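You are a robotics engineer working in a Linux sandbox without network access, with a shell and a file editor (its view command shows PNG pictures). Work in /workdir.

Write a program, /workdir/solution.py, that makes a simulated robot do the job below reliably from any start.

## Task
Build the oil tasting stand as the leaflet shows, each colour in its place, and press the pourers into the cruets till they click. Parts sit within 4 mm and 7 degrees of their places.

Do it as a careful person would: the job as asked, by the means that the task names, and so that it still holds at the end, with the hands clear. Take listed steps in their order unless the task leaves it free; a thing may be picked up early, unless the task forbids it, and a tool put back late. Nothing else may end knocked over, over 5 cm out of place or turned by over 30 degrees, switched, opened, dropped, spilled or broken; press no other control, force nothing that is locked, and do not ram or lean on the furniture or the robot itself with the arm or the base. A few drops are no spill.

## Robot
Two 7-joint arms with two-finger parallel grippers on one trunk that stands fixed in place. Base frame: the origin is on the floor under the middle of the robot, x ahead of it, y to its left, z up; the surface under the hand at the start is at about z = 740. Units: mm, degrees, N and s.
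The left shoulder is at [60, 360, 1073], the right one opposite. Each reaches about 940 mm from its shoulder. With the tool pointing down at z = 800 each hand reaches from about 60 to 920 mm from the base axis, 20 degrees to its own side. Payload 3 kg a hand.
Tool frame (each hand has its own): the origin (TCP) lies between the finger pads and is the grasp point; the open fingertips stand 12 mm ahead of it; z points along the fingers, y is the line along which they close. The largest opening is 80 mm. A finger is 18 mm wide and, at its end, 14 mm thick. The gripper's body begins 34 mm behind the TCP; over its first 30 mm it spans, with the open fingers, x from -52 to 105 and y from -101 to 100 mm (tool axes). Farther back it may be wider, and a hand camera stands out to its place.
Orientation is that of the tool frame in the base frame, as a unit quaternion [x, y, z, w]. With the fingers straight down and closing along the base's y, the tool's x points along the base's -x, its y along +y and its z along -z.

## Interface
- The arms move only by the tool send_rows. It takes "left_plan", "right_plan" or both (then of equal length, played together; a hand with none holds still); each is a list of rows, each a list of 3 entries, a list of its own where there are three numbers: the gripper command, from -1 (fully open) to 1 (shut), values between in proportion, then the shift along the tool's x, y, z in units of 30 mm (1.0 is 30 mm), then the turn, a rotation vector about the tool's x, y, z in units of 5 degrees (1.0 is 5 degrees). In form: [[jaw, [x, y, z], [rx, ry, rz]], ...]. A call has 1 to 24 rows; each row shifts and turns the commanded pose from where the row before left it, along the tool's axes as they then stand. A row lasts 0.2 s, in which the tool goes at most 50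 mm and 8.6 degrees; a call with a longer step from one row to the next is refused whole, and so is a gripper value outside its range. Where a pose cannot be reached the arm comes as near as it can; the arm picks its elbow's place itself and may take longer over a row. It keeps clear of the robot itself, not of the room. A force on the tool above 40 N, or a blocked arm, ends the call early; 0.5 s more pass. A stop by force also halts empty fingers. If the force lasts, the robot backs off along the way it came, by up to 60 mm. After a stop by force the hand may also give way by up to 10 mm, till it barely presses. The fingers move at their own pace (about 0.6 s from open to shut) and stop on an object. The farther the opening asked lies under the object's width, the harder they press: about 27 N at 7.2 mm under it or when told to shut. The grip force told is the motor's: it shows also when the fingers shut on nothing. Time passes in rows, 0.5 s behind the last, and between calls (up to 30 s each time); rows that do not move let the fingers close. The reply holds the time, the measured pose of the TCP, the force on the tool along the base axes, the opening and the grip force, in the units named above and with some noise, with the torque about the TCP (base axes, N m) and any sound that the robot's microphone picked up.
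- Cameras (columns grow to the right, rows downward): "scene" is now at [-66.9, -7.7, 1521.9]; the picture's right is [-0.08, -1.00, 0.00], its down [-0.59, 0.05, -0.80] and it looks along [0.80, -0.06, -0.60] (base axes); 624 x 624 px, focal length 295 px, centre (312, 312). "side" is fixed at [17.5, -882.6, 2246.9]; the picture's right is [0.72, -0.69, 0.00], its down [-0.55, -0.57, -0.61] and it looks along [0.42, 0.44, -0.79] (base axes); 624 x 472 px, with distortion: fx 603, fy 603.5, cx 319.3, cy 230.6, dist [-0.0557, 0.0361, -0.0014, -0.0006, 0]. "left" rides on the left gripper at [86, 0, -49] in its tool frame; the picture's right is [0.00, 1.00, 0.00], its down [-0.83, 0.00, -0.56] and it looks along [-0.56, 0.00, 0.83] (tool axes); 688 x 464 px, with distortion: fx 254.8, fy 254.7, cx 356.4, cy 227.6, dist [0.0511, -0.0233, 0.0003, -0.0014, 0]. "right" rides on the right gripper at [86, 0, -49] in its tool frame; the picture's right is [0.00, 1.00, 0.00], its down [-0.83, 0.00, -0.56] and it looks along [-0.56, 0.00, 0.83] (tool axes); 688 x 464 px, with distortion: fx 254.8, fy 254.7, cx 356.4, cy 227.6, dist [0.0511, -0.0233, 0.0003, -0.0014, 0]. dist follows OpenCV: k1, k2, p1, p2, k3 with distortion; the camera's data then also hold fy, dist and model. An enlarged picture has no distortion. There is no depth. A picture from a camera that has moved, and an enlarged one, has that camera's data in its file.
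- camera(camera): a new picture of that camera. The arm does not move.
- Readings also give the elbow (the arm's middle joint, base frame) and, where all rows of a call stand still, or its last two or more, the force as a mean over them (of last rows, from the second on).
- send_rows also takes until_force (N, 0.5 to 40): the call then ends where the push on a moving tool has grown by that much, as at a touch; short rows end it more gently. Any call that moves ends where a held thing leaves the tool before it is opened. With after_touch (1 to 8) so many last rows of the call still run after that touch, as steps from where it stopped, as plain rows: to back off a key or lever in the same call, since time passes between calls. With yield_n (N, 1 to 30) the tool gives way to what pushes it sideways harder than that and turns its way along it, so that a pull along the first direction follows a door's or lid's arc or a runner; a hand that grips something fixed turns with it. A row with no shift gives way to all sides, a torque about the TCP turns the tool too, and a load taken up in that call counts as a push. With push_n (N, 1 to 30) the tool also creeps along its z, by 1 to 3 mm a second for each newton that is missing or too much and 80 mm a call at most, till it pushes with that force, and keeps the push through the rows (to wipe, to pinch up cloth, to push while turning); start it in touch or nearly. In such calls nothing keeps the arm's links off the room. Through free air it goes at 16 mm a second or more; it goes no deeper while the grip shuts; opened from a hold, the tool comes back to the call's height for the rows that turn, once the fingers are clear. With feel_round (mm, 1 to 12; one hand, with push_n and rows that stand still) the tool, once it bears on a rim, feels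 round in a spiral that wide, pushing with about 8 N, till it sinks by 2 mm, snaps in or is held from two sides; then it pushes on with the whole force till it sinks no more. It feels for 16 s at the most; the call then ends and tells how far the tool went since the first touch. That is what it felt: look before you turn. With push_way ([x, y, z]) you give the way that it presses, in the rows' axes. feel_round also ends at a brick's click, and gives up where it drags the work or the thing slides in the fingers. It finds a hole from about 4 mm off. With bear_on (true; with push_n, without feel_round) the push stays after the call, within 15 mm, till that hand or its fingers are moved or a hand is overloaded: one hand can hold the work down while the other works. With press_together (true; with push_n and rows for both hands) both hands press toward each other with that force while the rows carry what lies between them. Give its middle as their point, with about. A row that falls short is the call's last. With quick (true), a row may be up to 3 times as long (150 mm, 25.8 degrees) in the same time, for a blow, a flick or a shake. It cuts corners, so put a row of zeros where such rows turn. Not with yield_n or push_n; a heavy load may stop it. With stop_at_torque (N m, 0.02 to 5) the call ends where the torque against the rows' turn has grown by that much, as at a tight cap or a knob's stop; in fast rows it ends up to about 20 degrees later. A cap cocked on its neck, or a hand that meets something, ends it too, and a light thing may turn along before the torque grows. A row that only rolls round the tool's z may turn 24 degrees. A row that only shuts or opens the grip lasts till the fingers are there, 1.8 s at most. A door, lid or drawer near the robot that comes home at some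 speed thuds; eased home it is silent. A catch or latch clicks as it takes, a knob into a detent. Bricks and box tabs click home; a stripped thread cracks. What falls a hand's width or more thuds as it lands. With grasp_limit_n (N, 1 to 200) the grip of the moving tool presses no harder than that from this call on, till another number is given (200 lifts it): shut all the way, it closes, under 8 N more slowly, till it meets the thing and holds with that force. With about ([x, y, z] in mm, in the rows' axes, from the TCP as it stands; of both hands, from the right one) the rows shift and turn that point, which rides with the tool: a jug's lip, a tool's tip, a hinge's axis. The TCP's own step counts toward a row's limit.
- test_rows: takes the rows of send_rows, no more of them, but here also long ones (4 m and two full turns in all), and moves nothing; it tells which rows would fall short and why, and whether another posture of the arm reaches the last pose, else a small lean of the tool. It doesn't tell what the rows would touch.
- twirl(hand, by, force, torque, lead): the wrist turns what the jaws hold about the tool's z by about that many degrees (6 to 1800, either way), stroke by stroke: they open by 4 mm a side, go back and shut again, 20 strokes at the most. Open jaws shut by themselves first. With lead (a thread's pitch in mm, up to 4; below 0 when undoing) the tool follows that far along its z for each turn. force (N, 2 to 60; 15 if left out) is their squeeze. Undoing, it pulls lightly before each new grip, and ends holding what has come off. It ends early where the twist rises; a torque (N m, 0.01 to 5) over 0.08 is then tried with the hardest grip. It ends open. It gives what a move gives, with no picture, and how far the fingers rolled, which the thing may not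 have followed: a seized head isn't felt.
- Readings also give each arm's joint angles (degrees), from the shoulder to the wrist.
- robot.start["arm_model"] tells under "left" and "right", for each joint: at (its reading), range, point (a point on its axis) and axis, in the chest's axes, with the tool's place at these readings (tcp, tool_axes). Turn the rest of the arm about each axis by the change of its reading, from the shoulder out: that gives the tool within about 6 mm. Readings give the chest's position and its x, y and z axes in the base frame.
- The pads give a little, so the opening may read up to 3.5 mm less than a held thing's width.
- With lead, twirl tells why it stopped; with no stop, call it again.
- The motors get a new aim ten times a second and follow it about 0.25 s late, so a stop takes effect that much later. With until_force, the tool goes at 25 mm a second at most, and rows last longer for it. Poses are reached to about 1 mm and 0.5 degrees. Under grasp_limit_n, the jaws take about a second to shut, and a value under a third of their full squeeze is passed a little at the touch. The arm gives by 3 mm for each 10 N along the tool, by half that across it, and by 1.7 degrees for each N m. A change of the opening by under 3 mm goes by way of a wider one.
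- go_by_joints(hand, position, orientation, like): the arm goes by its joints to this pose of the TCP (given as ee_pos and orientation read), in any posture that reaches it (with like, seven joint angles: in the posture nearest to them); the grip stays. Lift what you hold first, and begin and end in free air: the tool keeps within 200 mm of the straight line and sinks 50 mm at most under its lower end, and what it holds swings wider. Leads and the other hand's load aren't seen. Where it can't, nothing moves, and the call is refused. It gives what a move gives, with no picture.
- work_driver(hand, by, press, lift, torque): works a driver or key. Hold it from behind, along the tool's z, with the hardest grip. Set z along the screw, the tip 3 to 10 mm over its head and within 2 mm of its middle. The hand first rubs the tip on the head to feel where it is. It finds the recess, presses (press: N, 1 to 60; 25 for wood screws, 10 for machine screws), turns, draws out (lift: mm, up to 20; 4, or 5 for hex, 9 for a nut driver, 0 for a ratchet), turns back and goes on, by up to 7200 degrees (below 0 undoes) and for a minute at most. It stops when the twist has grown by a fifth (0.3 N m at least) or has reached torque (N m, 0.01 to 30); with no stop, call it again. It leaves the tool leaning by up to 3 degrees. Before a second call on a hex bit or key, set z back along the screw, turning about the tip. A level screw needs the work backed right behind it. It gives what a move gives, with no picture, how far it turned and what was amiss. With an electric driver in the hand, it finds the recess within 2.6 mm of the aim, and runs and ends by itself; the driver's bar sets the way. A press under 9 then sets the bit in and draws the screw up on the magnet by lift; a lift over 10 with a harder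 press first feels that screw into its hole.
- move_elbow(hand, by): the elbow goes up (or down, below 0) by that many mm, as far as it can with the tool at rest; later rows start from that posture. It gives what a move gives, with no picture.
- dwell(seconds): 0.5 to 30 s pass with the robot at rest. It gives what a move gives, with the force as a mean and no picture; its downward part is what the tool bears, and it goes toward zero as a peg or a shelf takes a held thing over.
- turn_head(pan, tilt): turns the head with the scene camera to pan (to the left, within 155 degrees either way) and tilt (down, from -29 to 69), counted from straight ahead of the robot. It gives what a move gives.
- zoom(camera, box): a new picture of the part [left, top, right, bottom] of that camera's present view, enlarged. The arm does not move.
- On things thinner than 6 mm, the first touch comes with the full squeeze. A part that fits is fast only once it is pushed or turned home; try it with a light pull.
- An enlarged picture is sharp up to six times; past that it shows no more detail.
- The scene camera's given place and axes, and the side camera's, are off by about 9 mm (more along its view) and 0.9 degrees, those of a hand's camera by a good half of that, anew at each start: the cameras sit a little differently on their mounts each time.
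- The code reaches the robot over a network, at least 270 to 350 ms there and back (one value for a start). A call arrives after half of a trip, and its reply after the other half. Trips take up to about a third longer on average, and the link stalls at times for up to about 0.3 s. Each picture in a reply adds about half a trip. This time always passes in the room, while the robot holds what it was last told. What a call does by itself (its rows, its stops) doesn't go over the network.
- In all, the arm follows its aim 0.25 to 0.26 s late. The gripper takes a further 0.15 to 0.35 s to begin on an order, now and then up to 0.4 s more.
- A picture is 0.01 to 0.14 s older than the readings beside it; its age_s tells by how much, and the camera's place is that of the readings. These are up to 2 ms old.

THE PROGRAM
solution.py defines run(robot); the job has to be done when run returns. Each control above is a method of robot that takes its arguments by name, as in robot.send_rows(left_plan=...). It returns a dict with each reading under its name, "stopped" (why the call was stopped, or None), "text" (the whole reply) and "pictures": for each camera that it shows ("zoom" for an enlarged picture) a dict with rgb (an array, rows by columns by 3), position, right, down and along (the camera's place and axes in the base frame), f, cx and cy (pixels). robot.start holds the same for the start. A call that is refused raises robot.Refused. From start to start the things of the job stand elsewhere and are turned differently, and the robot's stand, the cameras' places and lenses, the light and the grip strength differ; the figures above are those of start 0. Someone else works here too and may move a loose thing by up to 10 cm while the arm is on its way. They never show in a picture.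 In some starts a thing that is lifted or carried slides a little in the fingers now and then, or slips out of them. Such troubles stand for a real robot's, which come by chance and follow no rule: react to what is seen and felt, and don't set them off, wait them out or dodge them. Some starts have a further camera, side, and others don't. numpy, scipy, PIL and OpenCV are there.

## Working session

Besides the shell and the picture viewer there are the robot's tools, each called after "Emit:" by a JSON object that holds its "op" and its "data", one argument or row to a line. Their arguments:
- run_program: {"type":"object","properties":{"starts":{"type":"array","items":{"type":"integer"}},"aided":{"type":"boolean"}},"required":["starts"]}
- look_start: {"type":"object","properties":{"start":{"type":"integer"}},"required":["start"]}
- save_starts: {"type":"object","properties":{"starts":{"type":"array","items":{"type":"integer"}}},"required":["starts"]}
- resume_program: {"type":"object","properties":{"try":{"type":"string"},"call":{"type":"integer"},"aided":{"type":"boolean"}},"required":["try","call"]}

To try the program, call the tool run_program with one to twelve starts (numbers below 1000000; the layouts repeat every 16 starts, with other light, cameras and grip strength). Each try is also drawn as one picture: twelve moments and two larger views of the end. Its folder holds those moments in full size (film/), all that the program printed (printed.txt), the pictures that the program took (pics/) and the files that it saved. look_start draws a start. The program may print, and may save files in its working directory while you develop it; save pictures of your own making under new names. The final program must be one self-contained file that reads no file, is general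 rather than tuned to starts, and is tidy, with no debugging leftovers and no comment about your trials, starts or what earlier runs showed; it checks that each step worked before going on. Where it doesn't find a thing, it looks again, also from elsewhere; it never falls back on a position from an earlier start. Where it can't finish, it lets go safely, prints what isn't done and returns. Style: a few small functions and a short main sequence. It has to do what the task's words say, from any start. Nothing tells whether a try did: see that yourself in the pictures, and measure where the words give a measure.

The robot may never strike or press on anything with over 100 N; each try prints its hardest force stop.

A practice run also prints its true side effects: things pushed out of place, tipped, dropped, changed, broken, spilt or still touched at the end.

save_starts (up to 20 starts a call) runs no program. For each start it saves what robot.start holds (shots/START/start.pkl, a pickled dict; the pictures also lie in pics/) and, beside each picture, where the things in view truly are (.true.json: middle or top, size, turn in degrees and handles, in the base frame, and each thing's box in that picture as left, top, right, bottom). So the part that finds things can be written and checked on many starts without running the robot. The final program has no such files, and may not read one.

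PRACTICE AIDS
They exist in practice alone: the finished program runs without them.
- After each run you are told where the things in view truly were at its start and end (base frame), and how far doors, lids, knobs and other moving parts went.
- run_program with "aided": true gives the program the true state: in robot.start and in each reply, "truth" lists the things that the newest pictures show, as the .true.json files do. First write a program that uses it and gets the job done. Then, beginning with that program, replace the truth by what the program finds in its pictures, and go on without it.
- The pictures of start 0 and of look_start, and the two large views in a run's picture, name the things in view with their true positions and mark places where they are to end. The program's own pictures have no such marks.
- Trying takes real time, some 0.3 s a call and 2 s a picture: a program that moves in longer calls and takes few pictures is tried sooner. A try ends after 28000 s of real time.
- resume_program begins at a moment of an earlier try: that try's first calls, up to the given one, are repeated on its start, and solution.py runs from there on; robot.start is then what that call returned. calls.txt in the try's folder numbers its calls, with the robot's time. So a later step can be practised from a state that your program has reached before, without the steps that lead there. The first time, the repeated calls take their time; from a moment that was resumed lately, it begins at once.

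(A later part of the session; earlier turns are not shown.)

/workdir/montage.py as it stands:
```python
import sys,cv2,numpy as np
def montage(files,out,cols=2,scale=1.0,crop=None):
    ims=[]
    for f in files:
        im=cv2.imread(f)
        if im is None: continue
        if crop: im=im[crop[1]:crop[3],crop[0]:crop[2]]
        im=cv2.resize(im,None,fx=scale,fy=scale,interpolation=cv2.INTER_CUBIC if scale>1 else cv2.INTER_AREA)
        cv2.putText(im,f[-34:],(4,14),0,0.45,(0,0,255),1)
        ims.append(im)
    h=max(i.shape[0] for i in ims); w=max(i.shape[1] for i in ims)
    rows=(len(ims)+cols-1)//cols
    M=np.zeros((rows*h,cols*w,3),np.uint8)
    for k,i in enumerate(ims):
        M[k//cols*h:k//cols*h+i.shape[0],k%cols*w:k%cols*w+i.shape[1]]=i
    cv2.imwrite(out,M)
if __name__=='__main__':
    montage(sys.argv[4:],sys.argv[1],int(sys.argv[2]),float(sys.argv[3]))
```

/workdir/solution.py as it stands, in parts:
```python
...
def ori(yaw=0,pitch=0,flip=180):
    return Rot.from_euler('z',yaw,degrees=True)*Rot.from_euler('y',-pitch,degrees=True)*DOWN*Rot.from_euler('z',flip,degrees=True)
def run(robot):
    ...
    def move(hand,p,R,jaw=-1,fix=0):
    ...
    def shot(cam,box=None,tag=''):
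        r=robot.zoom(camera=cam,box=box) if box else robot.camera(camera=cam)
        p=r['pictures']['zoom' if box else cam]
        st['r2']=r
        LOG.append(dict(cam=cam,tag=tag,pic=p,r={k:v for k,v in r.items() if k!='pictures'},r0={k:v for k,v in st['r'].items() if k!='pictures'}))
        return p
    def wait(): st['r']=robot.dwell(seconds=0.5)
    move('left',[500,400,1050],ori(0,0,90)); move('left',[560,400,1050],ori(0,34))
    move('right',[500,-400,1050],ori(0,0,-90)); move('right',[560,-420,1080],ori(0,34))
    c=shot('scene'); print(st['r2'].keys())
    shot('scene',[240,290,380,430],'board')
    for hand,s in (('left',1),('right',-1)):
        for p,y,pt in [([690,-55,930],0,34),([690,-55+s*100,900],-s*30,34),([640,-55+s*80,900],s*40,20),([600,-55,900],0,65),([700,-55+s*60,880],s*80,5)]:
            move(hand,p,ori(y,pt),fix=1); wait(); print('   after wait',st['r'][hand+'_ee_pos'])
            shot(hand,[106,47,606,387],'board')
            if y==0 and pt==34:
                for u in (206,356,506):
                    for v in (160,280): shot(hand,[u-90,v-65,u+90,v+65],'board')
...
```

View /workdir/v/a.png

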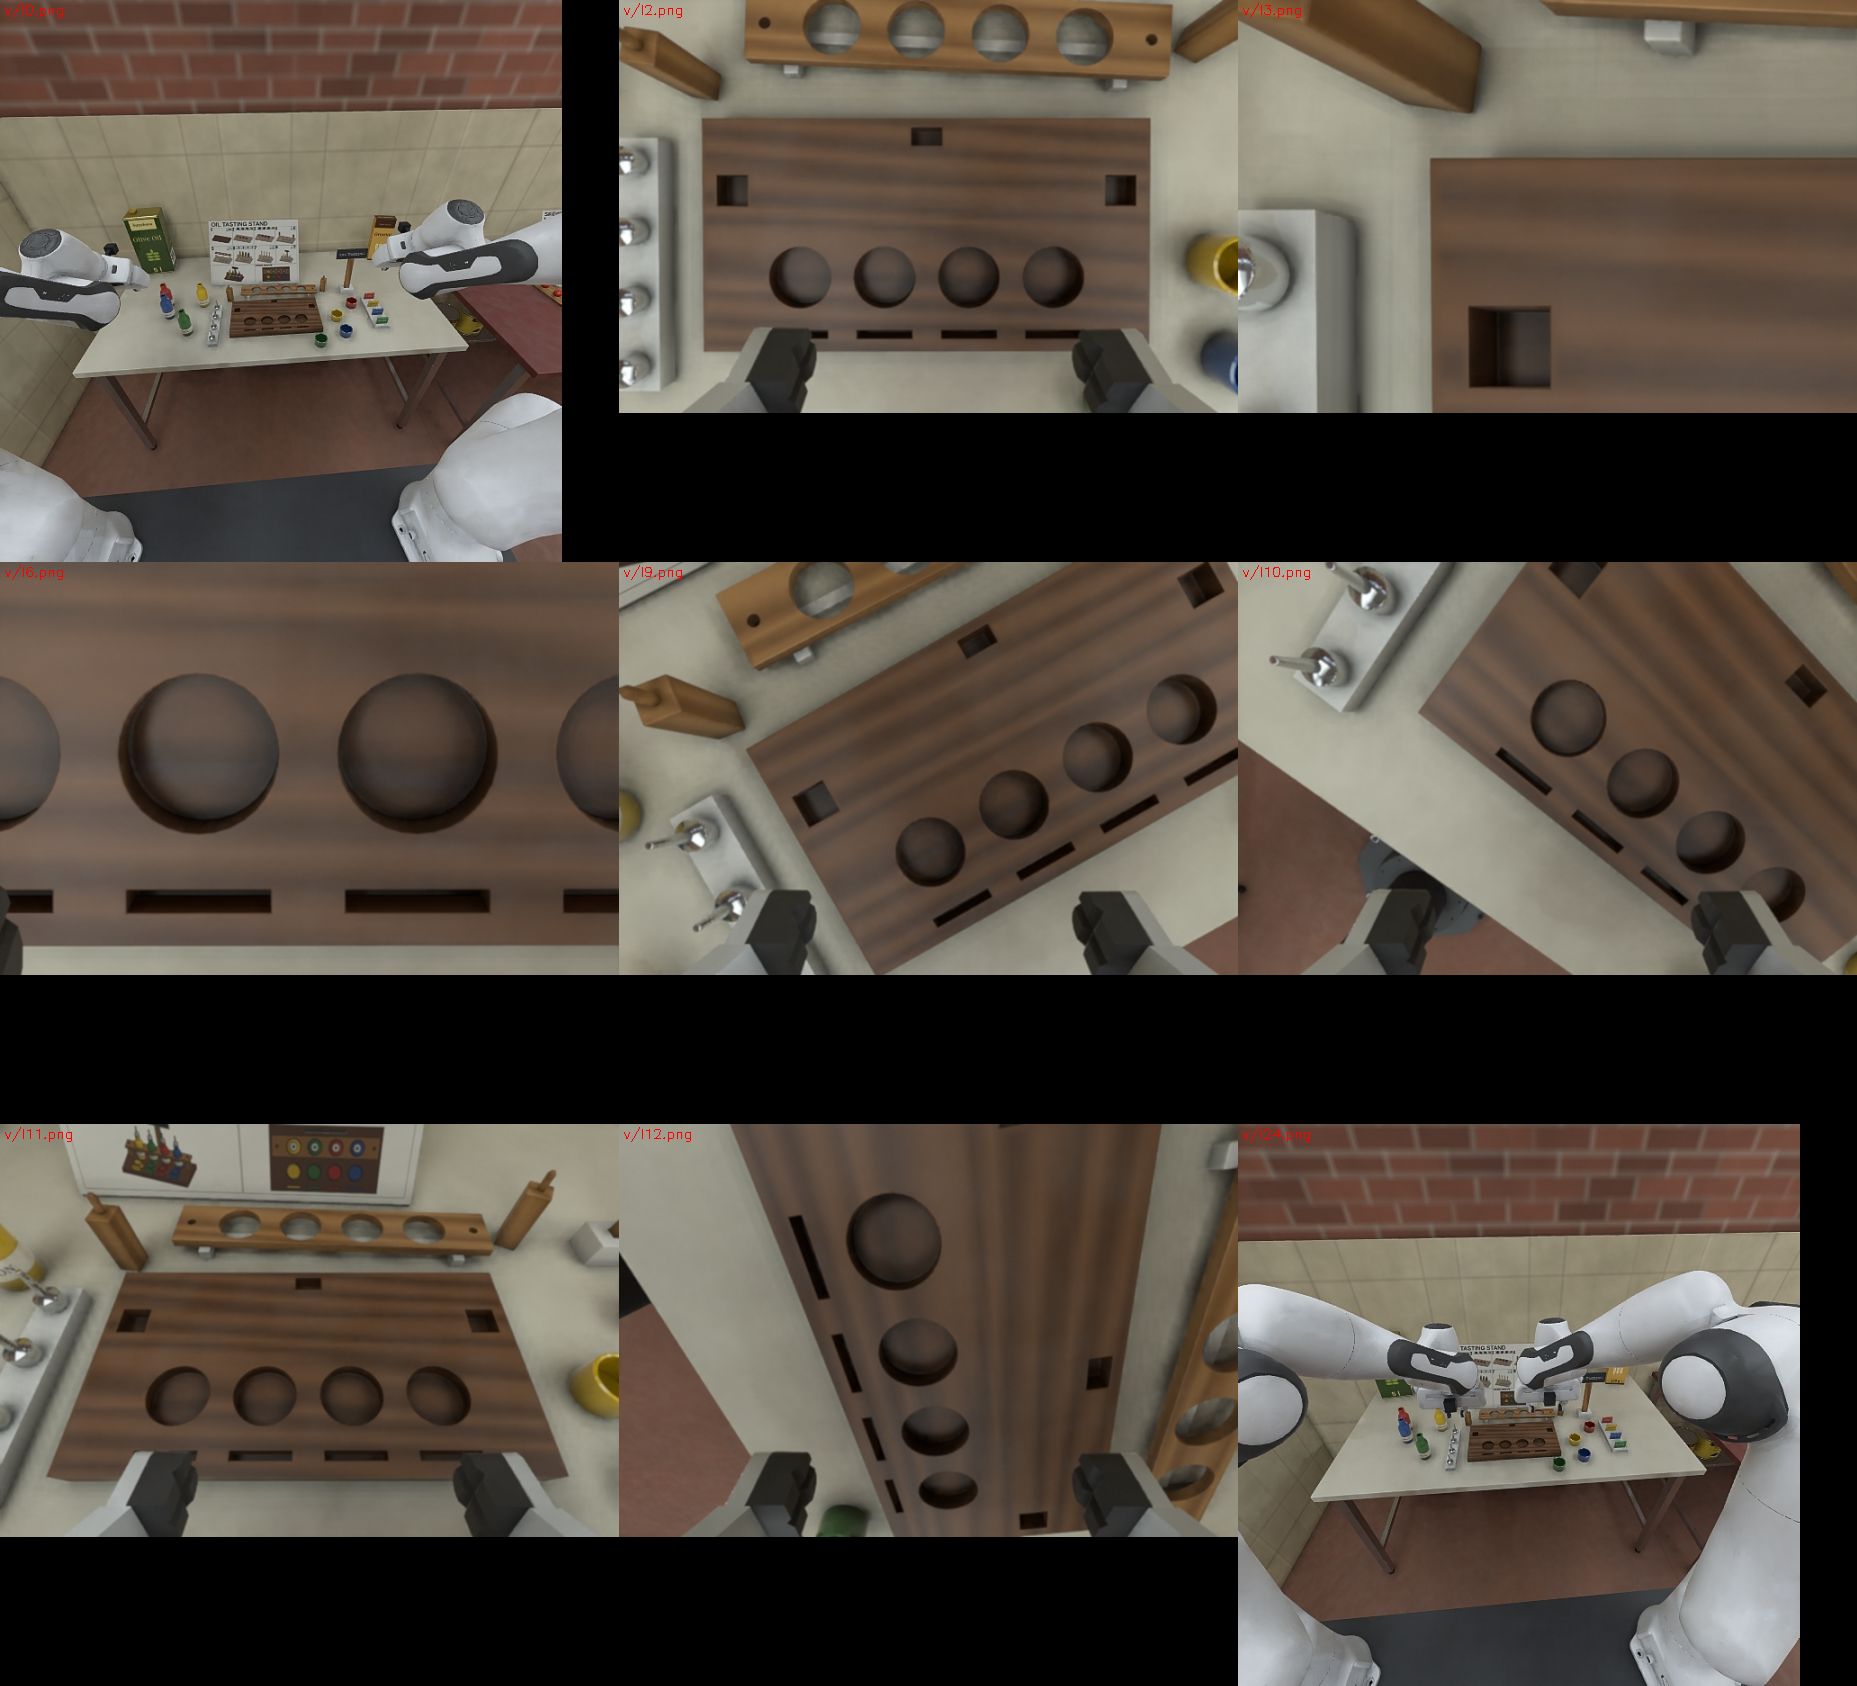

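```bash
cd /workdir; cat > ba0.py <<'E'
import pickle,cv2,numpy as np,sys
from scipy.spatial.transform import Rotation as Rot
from scipy.optimize import least_squares
from scipy.ndimage import map_coordinates
L=pickle.load(open(sys.argv[1],'rb'))
L=[l for l in L if l['tag']=='board']
def cam(l,d):
    p=l['pic']; R=np.array([p['right'],p['down'],p['along']]).T
    R=Rot.from_matrix(R).as_matrix()
    return p['position']+R@d[:3], R@Rot.from_rotvec(np.radians(d[3:])).as_matrix(),p['f'],p['cx'],p['cy']
def proj(c,P):
    q=(P-c[0])@c[1]; return np.stack([c[3]+c[2]*q[:,0]/q[:,2],c[4]+c[2]*q[:,1]/q[:,2]],1)
names='x y z yaw W D pitch holex holer slotx slotw slott postx posty postw signx signw signt'.split()
b0=np.array([715,-55,764,0,364,190,68,-34,25,-81,45.5,7,36,158,25.2,80,25.2,15.])
def rect(cx,cy,a,b,n,m):
    t=np.linspace(-.8,.8,n); s=np.linspace(-.85,.85,m); P=[];N=[]
    for sg in(1,-1):
        P+=[(cx+sg*a/2,cy+u*b/2) for u in s]; N+=[(sg,0)]*m
        P+=[(cx+u*a/2,cy+sg*b/2) for u in t]; N+=[(0,sg)]*n
    return P,N
def model(b):
    x,y,z,yaw,W,D,pi,hx,hr,sx,sw,st,px,py,pw,gx,gw,gt=b
    P,N=rect(0,0,D,W,20,40); K=[0]*len(P)
    for k in(-1.5,-.5,.5,1.5):
        p,n=rect(sx,k*pi,st,sw,2,8);P+=p;N+=n;K+=[1]*len(p)
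        for a in np.arange(24)*np.pi/12: P.append((hx+hr*np.cos(a),k*pi+hr*np.sin(a)));N.append((np.cos(a),np.sin(a)));K.append(2)
    for s in(1,-1):
        p,n=rect(px,s*py,pw,pw,6,6);P+=p;N+=n;K+=[3]*len(p)
    p,n=rect(gx,0,gt,gw,4,6);P+=p;N+=n;K+=[4]*len(p)
    R=Rot.from_euler('z',yaw,degrees=True).as_matrix()
    P=np.c_[P,np.zeros(len(P))]@R.T+[x,y,z]; N=np.c_[N,np.zeros(len(P))]@R.T
    return P,N,np.array(K)
CI={'left':0,'right':1,'scene':2}
def unpack(v): return v[:18],v[18:].reshape(3,6)
v=np.r_[b0,np.zeros(18)]
for l in L:
    g=cv2.GaussianBlur(np.log(l['pic']['rgb'].astype(np.float32).mean(2)+8),(0,0),0.8); l['g']=g
def match(l,v,rng):
    b,D=unpack(v); c=cam(l,D[CI[l['cam']]]); P,N,K=model(b)
    T=np.cross(N,[0,0,1]); p=proj(c,P); t=proj(c,P+T*.1)-p; t/=np.linalg.norm(t,axis=1)[:,None]
    n=np.c_[t[:,1],-t[:,0]]; n*=np.sign(((proj(c,P+N*.1)-p)*n).sum(1))[:,None]
    sc=c[2]/np.linalg.norm(P.mean(0)-c[0]); r=max(2.5,rng*sc)
    s=np.arange(-r,r+.01,.25); X=p[:,None]+n[:,None]*s[None,:,None]
    pr=sum(map_coordinates(l['g'],[X[...,1]+k*t[:,1:]-.5,X[...,0]+k*t[:,:1]-.5],order=1,mode='nearest') for k in(-2,-1,0,1,2))/5
    gr=np.gradient(pr,axis=1)*4; i=gr[:,1:-1].argmax(1)+1; a=np.arange(len(p))
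    den=gr[a,i-1]-2*gr[a,i]+gr[a,i+1]; off=np.clip(.5*(gr[a,i-1]-gr[a,i+1])/np.where(den<0,den,-1),-1,1)
    q=p+n*(s[i]+off*.25)[:,None]; h,w=l['g'].shape
    ok=(gr[a,i]>0.04)&(i>1)&(i<len(s)-2)&(p[:,0]>4)&(p[:,0]<w-4)&(p[:,1]>4)&(p[:,1]<h-4)
    if l['cam']!='scene' and c[2]<400: ok&=~((p[:,1]>355)&(abs(p[:,0]-344)>115)&(abs(p[:,0]-344)<260))
    return ok,q,n,K
for it,rng in enumerate([12,9,6,4,3,2,1.5,1,1]):
    M=[match(l,v,rng) for l in L]
    use=[k for k,l in enumerate(L) if l['cam']!='scene' ]
    def res(u,each=False):
        b,D=unpack(u); P,N,K=model(b); out=[]
        for k,l in enumerate(L):
            ok,q,n,_=M[k]
            if it<2: ok=ok&(K==0)
            out.append(((proj(cam(l,D[CI[l['cam']]]),P)-q)*n).sum(1)[ok])
        if each: return out
        return np.concatenate(out+[D.ravel()/np.tile([5,5,5,.5,.5,.5],3),(b[4:]-b0[4:])*(10 if it<3 else .01)])
    v=least_squares(res,v,loss='soft_l1',f_scale=.4).x
b,D=unpack(v)
print(dict(zip(names,b.round(2)))); print(D.round(2))
for l,r in zip(L,res(v,True)): print(l['cam'],len(r),np.median(abs(r)).round(2),end='; ')
pickle.dump(v,open('ba0.pkl','wb'))
E
python3 ba0.py runs/003_start0/log.pkl
```

```text
{'x': np.float64(719.82), 'y': np.float64(-50.15), 'z': np.float64(762.37), 'yaw': np.float64(0.04), 'W': np.float64(360.11), 'D': np.float64(188.15), 'pitch': np.float64(68.02), 'holex': np.float64(-34.07), 'holer': np.float64(24.85), 'slotx': np.float64(-80.12), 'slotw': np.float64(44.92), 'slott': np.float64(7.04), 'postx': np.float64(36.09), 'posty': np.float64(156.12), 'postw': np.float64(24.88), 'signx': np.float64(79.18), 'signw': np.float64(24.85), 'signt': np.float64(14.6)}
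[[-4.9100e+00 -8.4000e-01  3.9400e+00 -1.8000e-01 -7.0000e-02 -2.6000e-01]
 [-7.4300e+00  4.6700e+00  2.4200e+00 -5.4000e-01  2.0000e-01 -5.6000e-01]
 [-4.4000e+00 -1.1585e+02  2.8210e+01 -6.1000e+00  3.0000e-01 -1.4000e-01]]
scene 206 0.84; left 305 0.37; left 42 0.3; left 67 0.32; left 44 0.07; left 146 0.31; left 45 0.54; left 79 0.32; left 319 0.57; left 220 0.45; left 284 0.32; left 272 0.61; right 307 0.15; right 46 0.31; right 57 0.37; right 44 0.44; right 142 0.32; right 46 0.29; right 71 0.34; right 304 0.18; right 225 0.29; right 307 0.23; right 287 0.28; 
```

```bash
cd /workdir; sed -i "s/L=\[l for l in L if l\['tag'\]=='board'\]/L=[l for l in L if l['tag']=='board' and l['cam']!='scene']; OFF=float(sys.argv[2])/; s/t\[:,1:\]-.5/t[:,1:]-OFF/; s/t\[:,:1\]-.5/t[:,:1]-OFF/; s/print(dict(zip(names,b.round(2)))); print(D.round(2))/np.set_printoptions(suppress=True); print(dict(zip(names,b.round(2).tolist()))); print(D.round(2))/" ba0.py; cat >> ba0.py <<'E'
print()
M=[match(l,v,1) for l in L]; P,N,K=model(b)
for k,l in enumerate(L):
    ok,q,n,_=M[k]
    if ok.sum()<140: continue
    d0=D[CI[l['cam']]]
    f=lambda d:((proj(cam(l,d0+d),P)-q)*n).sum(1)[ok]
    s=least_squares(f,np.zeros(6),loss='soft_l1',f_scale=.2)
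    c0=cam(l,d0);c1=cam(l,d0+s.x); tc=np.array([0,0,120.])
    print(l['cam'],np.median(abs(f(s.x))).round(2),s.x.round(2),'at 120mm',((c1[0]+c1[1]@tc)-(c0[0]+c0[1]@tc)).round(2))
E
python3 ba0.py runs/003_start0/log.pkl 0.5;  python3 ba0.py runs/003_start0/log.pkl 0
```

```text
{'x': 719.82, 'y': -50.15, 'z': 762.38, 'yaw': 0.03, 'W': 360.1, 'D': 188.13, 'pitch': 68.01, 'holex': -34.09, 'holer': 24.85, 'slotx': -80.14, 'slotw': 44.91, 'slott': 7.02, 'postx': 36.08, 'posty': 156.13, 'postw': 24.88, 'signx': 79.16, 'signw': 24.87, 'signt': 14.58}
[[-4.91 -0.82  3.94 -0.17 -0.07 -0.26]
 [-7.42  4.7   2.42 -0.53  0.2  -0.56]
 [ 0.    0.    0.    0.    0.    0.  ]]
left 305 0.37; left 42 0.3; left 67 0.33; left 44 0.06; left 146 0.3; left 45 0.45; left 79 0.3; left 319 0.59; left 220 0.45; left 284 0.3; left 272 0.62; right 307 0.15; right 46 0.31; right 57 0.44; right 44 0.44; right 142 0.32; right 46 0.29; right 71 0.35; right 302 0.19; right 225 0.3; right 307 0.23; right 287 0.27; 
left 0.2 [-0.54 -0.62 -0.3  -0.12  0.1   0.03] at 120mm [0.38 0.32 0.3 ]
left 0.27 [-0.6   0.58 -0.27  0.14  0.12 -0.03] at 120mm [-0.3   0.35  0.27]
left 0.28 [-0.53 -1.09 -0.12 -0.17  0.02  0.03] at 120mm [0.87 0.06 0.12]
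left 0.21 [ 0.7   0.19 -0.41 -0.02 -0.1  -0.05] at 120mm [ 0.22 -0.46  0.45]
left 0.21 [-0.26 -0.12 -0.04 -0.02  0.02  0.03] at 120mm [0.04 0.23 0.07]
left 0.26 [ 0.41  0.49 -0.22  0.01 -0.03 -0.01] at 120mm [ 0.3  -0.35  0.41]
right 0.18 [-0.5  -0.29 -0.06 -0.05  0.08 -0.01] at 120mm [0.19 0.33 0.06]
right 0.33 [-0.64  1.58 -0.39  0.33  0.11 -0.06] at 120mm [-0.89  0.42  0.39]
right 0.11 [-0.37 -0.32 -0.28 -0.02  0.05 -0.03] at 120mm [0.11 0.36 0.28]
right 0.09 [-0.31 -0.   -0.03  0.02  0.13  0.03] at 120mm [0.07 0.   0.02]
right 0.16 [-0.26  0.29 -0.39  0.07  0.05  0.01] at 120mm [-0.33  0.16  0.26]
right 0.15 [-0.35 -0.02 -0.01  0.06  0.13  0.01] at 120mm [ 0.11 -0.11 -0.07]
{'x': 719.77, 'y': -50.22, 'z': 762.54, 'yaw': 0.05, 'W': 359.91, 'D': 188.01, 'pitch': 67.97, 'holex': -34.07, 'holer': 24.82, 'slotx': -80.09, 'slotw': 44.87, 'slott': 7.0, 'postx': 36.04, 'posty': 156.07, 'postw': 24.85, 'signx': 79.12, 'signw': 24.87, 'signt': 14.59}
[[-4.63 -0.31  3.91 -0.12 -0.07 -0.27]
 [-7.05  5.07  2.4  -0.51  0.19 -0.58]
 [ 0.    0.    0.    0.    0.    0.  ]]
left 306 0.37; left 42 0.32; left 67 0.33; left 44 0.18; left 147 0.32; left 45 0.31; left 79 0.37; left 320 0.41; left 220 0.47; left 284 0.32; left 273 0.69; right 308 0.23; right 46 0.29; right 57 0.32; right 44 0.34; right 142 0.42; right 46 0.32; right 71 0.45; right 301 0.14; right 225 0.34; right 307 0.17; right 287 0.32; 
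left 0.23 [-0.42 -0.74 -0.3  -0.18  0.11  0.02] at 120mm [0.37 0.19 0.3 ]
left 0.29 [-0.69  0.37 -0.24  0.1   0.13 -0.03] at 120mm [-0.16  0.42  0.24]
left 0.28 [-0.27 -1.18 -0.13 -0.21  0.01  0.03] at 120mm [ 0.77 -0.16  0.13]
left 0.21 [ 0.76  0.03 -0.42 -0.1  -0.09 -0.05] at 120mm [ 0.27 -0.52  0.46]
left 0.2 [-0.17 -0.61  0.01 -0.14  0.03  0.03] at 120mm [0.27 0.1  0.15]
left 0.25 [ 0.22  0.27 -0.16 -0.08  0.02 -0.04] at 120mm [ 0.2  -0.35  0.36]
right 0.2 [-0.42 -0.16 -0.07 -0.06  0.1   0.  ] at 120mm [0.04 0.22 0.07]
right 0.33 [-0.71  1.49 -0.42  0.33  0.1  -0.05] at 120mm [-0.81  0.5   0.42]
right 0.1 [-0.43 -0.24 -0.29 -0.02  0.07 -0.02] at 120mm [0.03 0.33 0.29]
right 0.08 [-0.3   0.01 -0.07  0.02  0.13  0.02] at 120mm [ 0.04 -0.01  0.06]
right 0.15 [-0.26 -0.01 -0.36 -0.01  0.08  0.03] at 120mm [-0.2  0.1  0.3]
right 0.15 [-0.57 -0.22 -0.09  0.    0.19 -0.  ] at 120mm [ 0.21 -0.21 -0.03]
```

```bash
cd /workdir; python3 - <<'E'
s=open('ba0.py').read()
s=s.replace("""    return p['position']+R@d[:3], R@Rot.from_rotvec(np.radians(d[3:])).as_matrix(),p['f'],p['cx'],p['cy']""",
"""    return p['position']+R@d[:3], R@Rot.from_rotvec(np.radians(d[3:6])).as_matrix(),p['f'],p['cx'],p['cy'],d[6:]""")
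s=s.replace("""q=(P-c[0])@c[1]; return np.stack([c[3]+c[2]*q[:,0]/q[:,2],c[4]+c[2]*q[:,1]/q[:,2]],1)""",
"""q=(P-c[0])@c[1]; x=q[:,:2]/q[:,2:]; e=c[5]*.01; x=x*(1+e[0]+e[1]*(x*x).sum(1,keepdims=True))*[1,1+e[4]]+e[2:4]; return x*c[2]+[c[3],c[4]]""")
s=s.replace("reshape(3,6)","reshape(3,11)").replace("np.zeros(18)","np.zeros(33)").replace("[5,5,5,.5,.5,.5]","[5,5,5,.5,.5,.5]+([1e-3]*5 if it<3 else [1]*5)").replace("d0+d)","d0+np.r_[d,[0]*5])").replace("d0+s.x","d0+np.r_[s.x,[0]*5]")
s=s.replace("np.log(l['pic']['rgb'].astype(np.float32).mean(2)+8)","l['pic']['rgb'].astype(np.float32).mean(2)/60")
open('ba1.py','w').write(s)
E
python3 ba1.py runs/003_start0/log.pkl 0.5
```

```text
{'x': 719.71, 'y': -50.08, 'z': 762.33, 'yaw': 0.09, 'W': 360.1, 'D': 188.07, 'pitch': 68.05, 'holex': -34.08, 'holer': 24.92, 'slotx': -80.09, 'slotw': 45.22, 'slott': 7.26, 'postx': 36.0, 'posty': 156.17, 'postw': 25.02, 'signx': 79.16, 'signw': 25.12, 'signt': 14.64}
[[-4.37 -0.8   3.72 -0.22 -0.05 -0.32  0.09  0.09  0.28  0.07  0.06]
 [-6.5   3.72  2.99 -0.45  0.23 -0.62 -0.31  0.22  0.49 -0.58  0.08]
 [ 0.    0.    0.    0.    0.    0.    0.    0.    0.    0.    0.  ]]
left 309 0.36; left 46 0.3; left 68 0.34; left 44 0.18; left 146 0.25; left 45 0.51; left 79 0.2; left 320 0.53; left 221 0.25; left 285 0.32; left 274 0.3; right 309 0.13; right 46 0.31; right 57 0.31; right 44 0.5; right 142 0.26; right 46 0.32; right 71 0.32; right 308 0.18; right 225 0.2; right 309 0.33; right 287 0.27; 
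left 0.23 [-0.45 -0.56 -0.21 -0.1   0.09  0.03] at 120mm [0.35 0.25 0.21]
left 0.22 [ 0.31  0.87 -0.3   0.2  -0.07 -0.01] at 120mm [-0.46 -0.17  0.3 ]
left 0.17 [-0.57 -0.48  0.05 -0.05  0.04  0.02] at 120mm [ 0.56  0.23 -0.05]
left 0.16 [ 0.26 -0.05 -0.19 -0.05 -0.03 -0.02] at 120mm [ 0.12 -0.16  0.2 ]
left 0.19 [-0.16 -0.14  0.08 -0.02  0.    0.07] at 120mm [ 0.12  0.16 -0.02]
left 0.14 [-0.04  0.29  0.    0.02  0.05 -0.05] at 120mm [ 0.03 -0.22  0.12]
right 0.19 [-0.27 -0.73  0.06 -0.14  0.04 -0.  ] at 120mm [ 0.45  0.18 -0.06]
right 0.22 [ 0.    0.63 -0.22  0.13 -0.01 -0.01] at 120mm [-0.35  0.02  0.21]
right 0.09 [ 0.16 -0.35 -0.19 -0.03 -0.07 -0.  ] at 120mm [0.25 0.14 0.19]
right 0.08 [ 0.44  0.08  0.27  0.05 -0.06 -0.01] at 120mm [-0.22 -0.22 -0.27]
right 0.22 [-0.31  0.66 -0.53  0.14  0.07  0.04] at 120mm [-0.59  0.18  0.26]
right 0.11 [-0.87  0.4   0.01  0.14  0.25 -0.04] at 120mm [0.33 0.14 0.04]
```

```bash
cd /workdir; python3 - <<'E'
s=open('solution.py').read()
i=s.index("    c=shot('scene')")
s=s[:i]+'''
    def look(hand,P,half,tag):
        c=robot.camera(camera=hand)['pictures'][hand] if hand=='scene' else None
        r=st['r']
        if c is None:
            R=Rot.from_quat(r[hand+'_orientation']); 
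            c=dict(position=np.array(r[hand+'_ee_pos'])+R.apply([86,0,-49]),right=R.apply([0,1,0]),down=R.apply([-.83,0,-.56]),along=R.apply([-.56,0,.83]),f=255,cx=356,cy=228)
        d=np.array(P)-c['position']; z=d@c['along']; u,v=c['cx']+c['f']*(d@c['right'])/z,c['cy']+c['f']*(d@c['down'])/z
        h=half*c['f']/z; k=1 if hand=='scene' else 1.48
        shot(hand,[int(max(0,u-h*k)),int(max(0,v-h)),int(u+h*k),int(v+h)],tag)
    move('left',[480,290,900],ori(0,80)); move('left',[520,290,830],ori(0,90),fix=1); wait()
    shot('left',[106,47,606,387],'side'); look('left',[668,295,800],70,'cruet')
    move('left',[500,175,830],ori(0,90),fix=1); wait(); look('left',[610,175,775],45,'pourer')
    move('left',[600,175,900],ori(0,50)); move('left',[660,175,900],ori(0,34),fix=1); wait(); shot('left',[106,47,606,387],'pourers')
    move('left',[780,100,880],ori(0,60),fix=1); wait(); look('left',[848,141,785],55,'post'); shot('left',[106,47,606,387],'leaflet')
    move('left',[560,420,1050],ori(0,34))
    move('right',[800,-90,920],ori(0,45),fix=1); wait(); shot('right',[106,47,606,387],'rail')
    move('right',[700,-400,950],ori(0,70),fix=1); wait(); shot('right',[106,47,606,387],'sign')
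    move('right',[660,-465,900],ori(0,34),fix=1); wait(); shot('right',[106,47,606,387],'tiles')
    move('right',[570,-314,850],ori(0,34),fix=1); wait(); look('right',[609,-314,760],40,'dish')
    move('right',[560,-420,1050],ori(0,34))
    move('left',[450,0,1050],ori(-90,0,180),jaw=0)
    robot.turn_head(pan=0,tilt=38)
    look('scene',[450,0,1150],200,'hand')
    move('left',[450,0,1200],ori(-90,90,90),jaw=0); wait()
    look('scene',[450,100,1200],200,'hand')
    move('left',[450,0,1200],ori(-90,90,90)*Rot.from_euler('z',0,degrees=True),jaw=0)
    move('left',[450,0,1200],Rot.from_euler('y',35,degrees=True)*ori(-90,90,180),jaw=0,fix=1); wait()
    look('scene',[450,100,1200],200,'hand'); look('scene',[450,30,1200],80,'hand')
    move('left',[450,0,1200],Rot.from_euler('y',35,degrees=True)*ori(-90,90,90),jaw=0,fix=1); wait()
    look('scene',[450,100,1200],200,'hand'); look('scene',[450,30,1200],80,'hand')
    pickle.dump(LOG,open('log.pkl','wb'))
'''
open('solution.py','w').write(s)
E
```

```text
(no output)
```

Emit:
{"op": "run_program", "data": {
  "starts": [0],
  "aided": true
}}

```text
start 0: the program ran to its end; ended at 94 s after 65 calls; force stops 0; side effects: none; picture: runs/004_start0/film.png
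truly, at the start (base frame, mm): oak post middle [848.0, 141.0, 782.0], turned -98.0 degrees; oak post middle [883.0, -281.0, 782.0], turned -118.0 degrees; cruet rail middle [883.0, -76.0, 757.0], turned -92.0 degrees; lemon oil cruet middle [827.0, 255.0, 797.0], turned -85.0 degrees; dipping dish middle [695.0, -300.0, 755.0], turned -79.0 degrees; lemon tile middle [740.0, -465.0, 765.0], turned -90.0 degrees; basil oil cruet middle [668.0, 295.0, 797.0], turned -106.0 degrees; dipping dish middle [572.0, -210.0, 755.0], turned -115.0 degrees; basil tile middle [640.0, -465.0, 765.0], turned -90.0 degrees; chilli oil cruet middle [836.0, 407.0, 797.0], turned -83.0 degrees; dipping dish middle [766.0, -381.0, 755.0], turned -80.0 degrees; chilli tile middle [790.0, -465.0, 765.0], turned -90.0 degrees; garlic oil cruet middle [766.0, 386.0, 797.0], turned -90.0 degrees; dipping dish middle [609.0, -314.0, 755.0], turned -100.0 degrees; garlic tile middle [690.0, -465.0, 765.0], turned -90.0 degrees; tasting sign middle [865.0, -385.0, 855.0], turned -90.0 degrees
truly, at the end (base frame, mm): oak post middle [848.0, 141.0, 782.0], turned -98.0 degrees; oak post middle [883.0, -281.0, 782.0], turned -118.0 degrees; cruet rail middle [883.0, -76.0, 757.0], turned -92.0 degrees; lemon oil cruet middle [827.0, 255.0, 797.0], turned -85.0 degrees; dipping dish middle [695.0, -300.0, 755.0], turned -79.0 degrees; lemon tile middle [740.0, -465.0, 765.0], turned -90.0 degrees; basil oil cruet middle [668.0, 295.0, 797.0], turned -106.0 degrees; dipping dish middle [572.0, -210.0, 755.0], turned -115.0 degrees; basil tile middle [640.0, -465.0, 765.0], turned -90.0 degrees; chilli oil cruet middle [836.0, 407.0, 797.0], turned -83.0 degrees; dipping dish middle [766.0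, -381.0, 755.0], turned -80.0 degrees; chilli tile middle [790.0, -465.0, 765.0], turned -90.0 degrees; garlic oil cruet middle [766.0, 386.0, 797.0], turned -90.0 degrees; dipping dish middle [609.0, -314.0, 755.0], turned -100.0 degrees; garlic tile middle [690.0, -465.0, 765.0], turned -90.0 degrees; tasting sign middle [865.0, -385.0, 855.0], turned -90.0 degrees
660, 175, 900] err [ 1.1  0.8 -0.3] [-0.11  0.19 -0.03] None [130.5, -52.1, -109.5, 121.9, -104.8, 44.8, -95.2] 29.2
move left [780, 100, 880] err [-0.2  3.2 -2.5] [ 0.41 -0.67 -0.03] None [152.0, -65.3, -119.5, 98.6, -140.3, 49.4, -74.9] 32.9
move left [780, 100, 880] err [ 0.2 -0.3  0.4] [-0.11  0.26  0.2 ] None [152.1, -65.2, -119.4, 98.6, -141.5, 49.2, -74.2] 34.0
move left [560, 420, 1050] err [ 0.7 -2.6  1.4] [-0.21  0.08  0.3 ] None [61.4, -43.4, -71.2, 146.0, -73.0, 32.1, -138.1] 39.2
move right [800, -90, 920] err [-1.7  1.  -1.1] [-0.57  0.28 -0.11] None [41.9, 45.1, -28.3, 95.9, -29.0, 1.7, -122.6] 42.2
move right [800, -90, 920] err [ 2.1 -0.5  1.4] [ 0.15  0.03 -0.06] None [39.6, 44.6, -25.9, 95.3, -29.0, 1.8, -124.2] 43.4
move right [700, -400, 950] err [2.1 1.6 2.1] [0.25 0.05 0.04] None [-85.1, 81.4, 79.7, 126.4, -164.0, 38.9, -93.0] 51.1
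move right [700, -400, 950] err [-0.4 -2.3 -0.2] [-0.29 -0.04  0.22] None [-86.7, 86.9, 80.4, 127.2, -163.7, 40.6, -98.7] 53.0
move right [660, -465, 900] err [ 0.3 -0.2 -0.4] [ 0.46  0.44 -0.34] None [-88.0, 67.1, 76.1, 125.5, -105.9, 39.1, -130.7] 56.6
move right [660, -465, 900] err [ 0.   0.  -0.1] [-0.3  -0.17 -0.21] None [-87.7, 66.5, 76.3, 125.6, -105.6, 40.0, -130.1] 57.7
move right [570, -314, 850] err [ 0.  -1.6 -1.5] [-0.24 -0.28  0.4 ] None [-81.8, 66.3, 75.6, 142.4, -123.5, 49.5, -101.3] 61.5
move right [570, -314, 850] err [-0.2  0.5 -0.4] [ 0.14  0.08 -0.08] None [-81.7, 66.3, 75.6, 142.5, -124.0, 49.1, -101.4] 62.5
move right [560, -420, 1050] err [-1.3  2.1  1. ] [ 0.29  0.08 -0.15] None [-110.9, 63.5, 106.5, 145.2, -85.8, 50.7, -134.1] 66.5
move left [450, 0, 1050] err [ 0.6  1.  -1.3] [-0.08 -0.08 -0.32] None [135.3, -33.9, -83.4, 121.5, -36.8, 67.8, -200.6] 69.7
move left [450, 0, 1200] err [-1.4  1.1 -0.2] [-0.   -0.32  0.  ] None [118.9, -80.2, -73.0, 148.3, 6.9, 1.5, -167.3] 76.0
move left [450, 0, 1200] err [ 0.  -0.2 -0.1] [-0.    0.08  0.08] None [119.3, -80.0, -73.1, 148.1, 6.8, 0.9, -167.3] 79.4
move left [450, 0, 1200] err [-0.6 -0.8  1.2] [0.04 0.25 0.2 ] None [121.0, -84.8, -79.4, 146.8, -29.0, 1.9, -194.5] 81.7
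move left [450, 0, 1200] err [0.2 0.  0.1] [ 0.08  0.32 -0.09] None [120.9, -85.1, -79.5, 146.8, -28.9, 2.1, -194.6] 82.8
move left [450, 0, 1200] err [ 1.1  1.4 -0.6] [ 0.18 -0.03 -0.31] None [118.7, -79.0, -71.9, 147.7, 14.0, 2.0, -137.6] 89.5
move left [450, 0, 1200] err [ 0.  -0.3  0.6] [ 0.28 -0.08  0.46] None [119.0, -78.9, -71.8, 147.7, 13.7, 1.7, -137.8] 90.6
```

```bash
cd /workdir; python3 - <<'E'
import pickle,cv2,numpy as np
L=pickle.load(open('/workdir/runs/004_start0/log.pkl','rb'))
from montage import *
for i,l in enumerate(L): 
    cv2.imwrite(f'v/l{i}.png',l['pic']['rgb'][:,:,::-1]); print(i,l['cam'],l['tag'],l['pic']['rgb'].shape,l['pic']['f'],l['pic']['position'],l['r0']['left_elbow'],l['r0']['right_elbow'])
montage([f'v/l{i}.png' for i in range(1,10)],'v/a.png',3,0.9)
montage([f'v/l{i}.png' for i in range(10,16)],'v/b.png',3,0.9)
E
```

```text
0 left side (459, 688, 3) 349.7 [ 493.5  320.6 1041.3] [84.5, 608.3, 1282.2] [27.4, -433.1, 1391.9]
1 left cruet (459, 688, 3) 984.9 [ 493.5  320.6 1041.3] [84.5, 608.3, 1282.2] [27.4, -433.1, 1391.9]
2 left pourer (459, 688, 3) 1469.7 [ 493.2  317.7 1040. ] [91.6, 599.4, 1292.0] [27.4, -433.1, 1391.9]
3 left pourers (459, 688, 3) 349.7 [704.7 176.8 988.3] [289.7, 513.0, 1246.7] [27.4, -433.1, 1391.9]
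4 left post (459, 688, 3) 858.6 [780.4 100.2 978.7] [360.0, 437.7, 1168.4] [27.4, -433.1, 1391.9]
5 left leaflet (459, 688, 3) 349.7 [780.4 100.2 978.7] [360.0, 437.7, 1168.4] [27.4, -433.1, 1391.9]
6 right rail (459, 688, 3) 349.7 [ 829.2  -90.2 1015.9] [32.3, 572.0, 1323.8] [295.2, -214.4, 1243.1]
7 right sign (459, 688, 3) 349.7 [ 684.  -402.2 1046.4] [34.1, 570.1, 1321.3] [161.5, -668.9, 1076.6]
8 right tiles (459, 688, 3) 349.7 [ 705.  -464.5  987.2] [34.1, 570.1, 1321.3] [151.1, -656.1, 1181.6]
9 right dish (459, 688, 3) 1018.6 [ 614.6 -313.6  937.4] [34.1, 570.1, 1321.3] [179.8, -643.4, 1182.3]
10 scene hand (624, 624, 3) 989.6 [-6.7700e+01 -1.0000e-01  1.5193e+03] [237.3, 419.4, 1339.4] [36.1, -640.3, 1237.5]
11 scene hand (624, 624, 3) 943.9 [-6.7700e+01 -1.0000e-01  1.5193e+03] [278.7, 589.9, 1149.9] [36.5, -642.3, 1236.6]
12 scene hand (624, 624, 3) 943.9 [-6.7700e+01 -1.0000e-01  1.5193e+03] [291.3, 586.7, 1113.7] [36.5, -642.3, 1236.6]
13 scene hand (624, 624, 3) 2329.8 [-6.7700e+01 -1.0000e-01  1.5193e+03] [291.3, 586.7, 1113.7] [36.5, -642.3, 1236.6]
14 scene hand (624, 624, 3) 943.9 [-6.7700e+01 -1.0000e-01  1.5193e+03] [274.4, 591.4, 1160.3] [36.5, -642.3, 1236.6]
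15 scene hand (624, 624, 3) 2329.8 [-6.7700e+01 -1.0000e-01  1.5193e+03] [274.4, 591.4, 1160.3] [36.5, -642.3, 1236.6]
```

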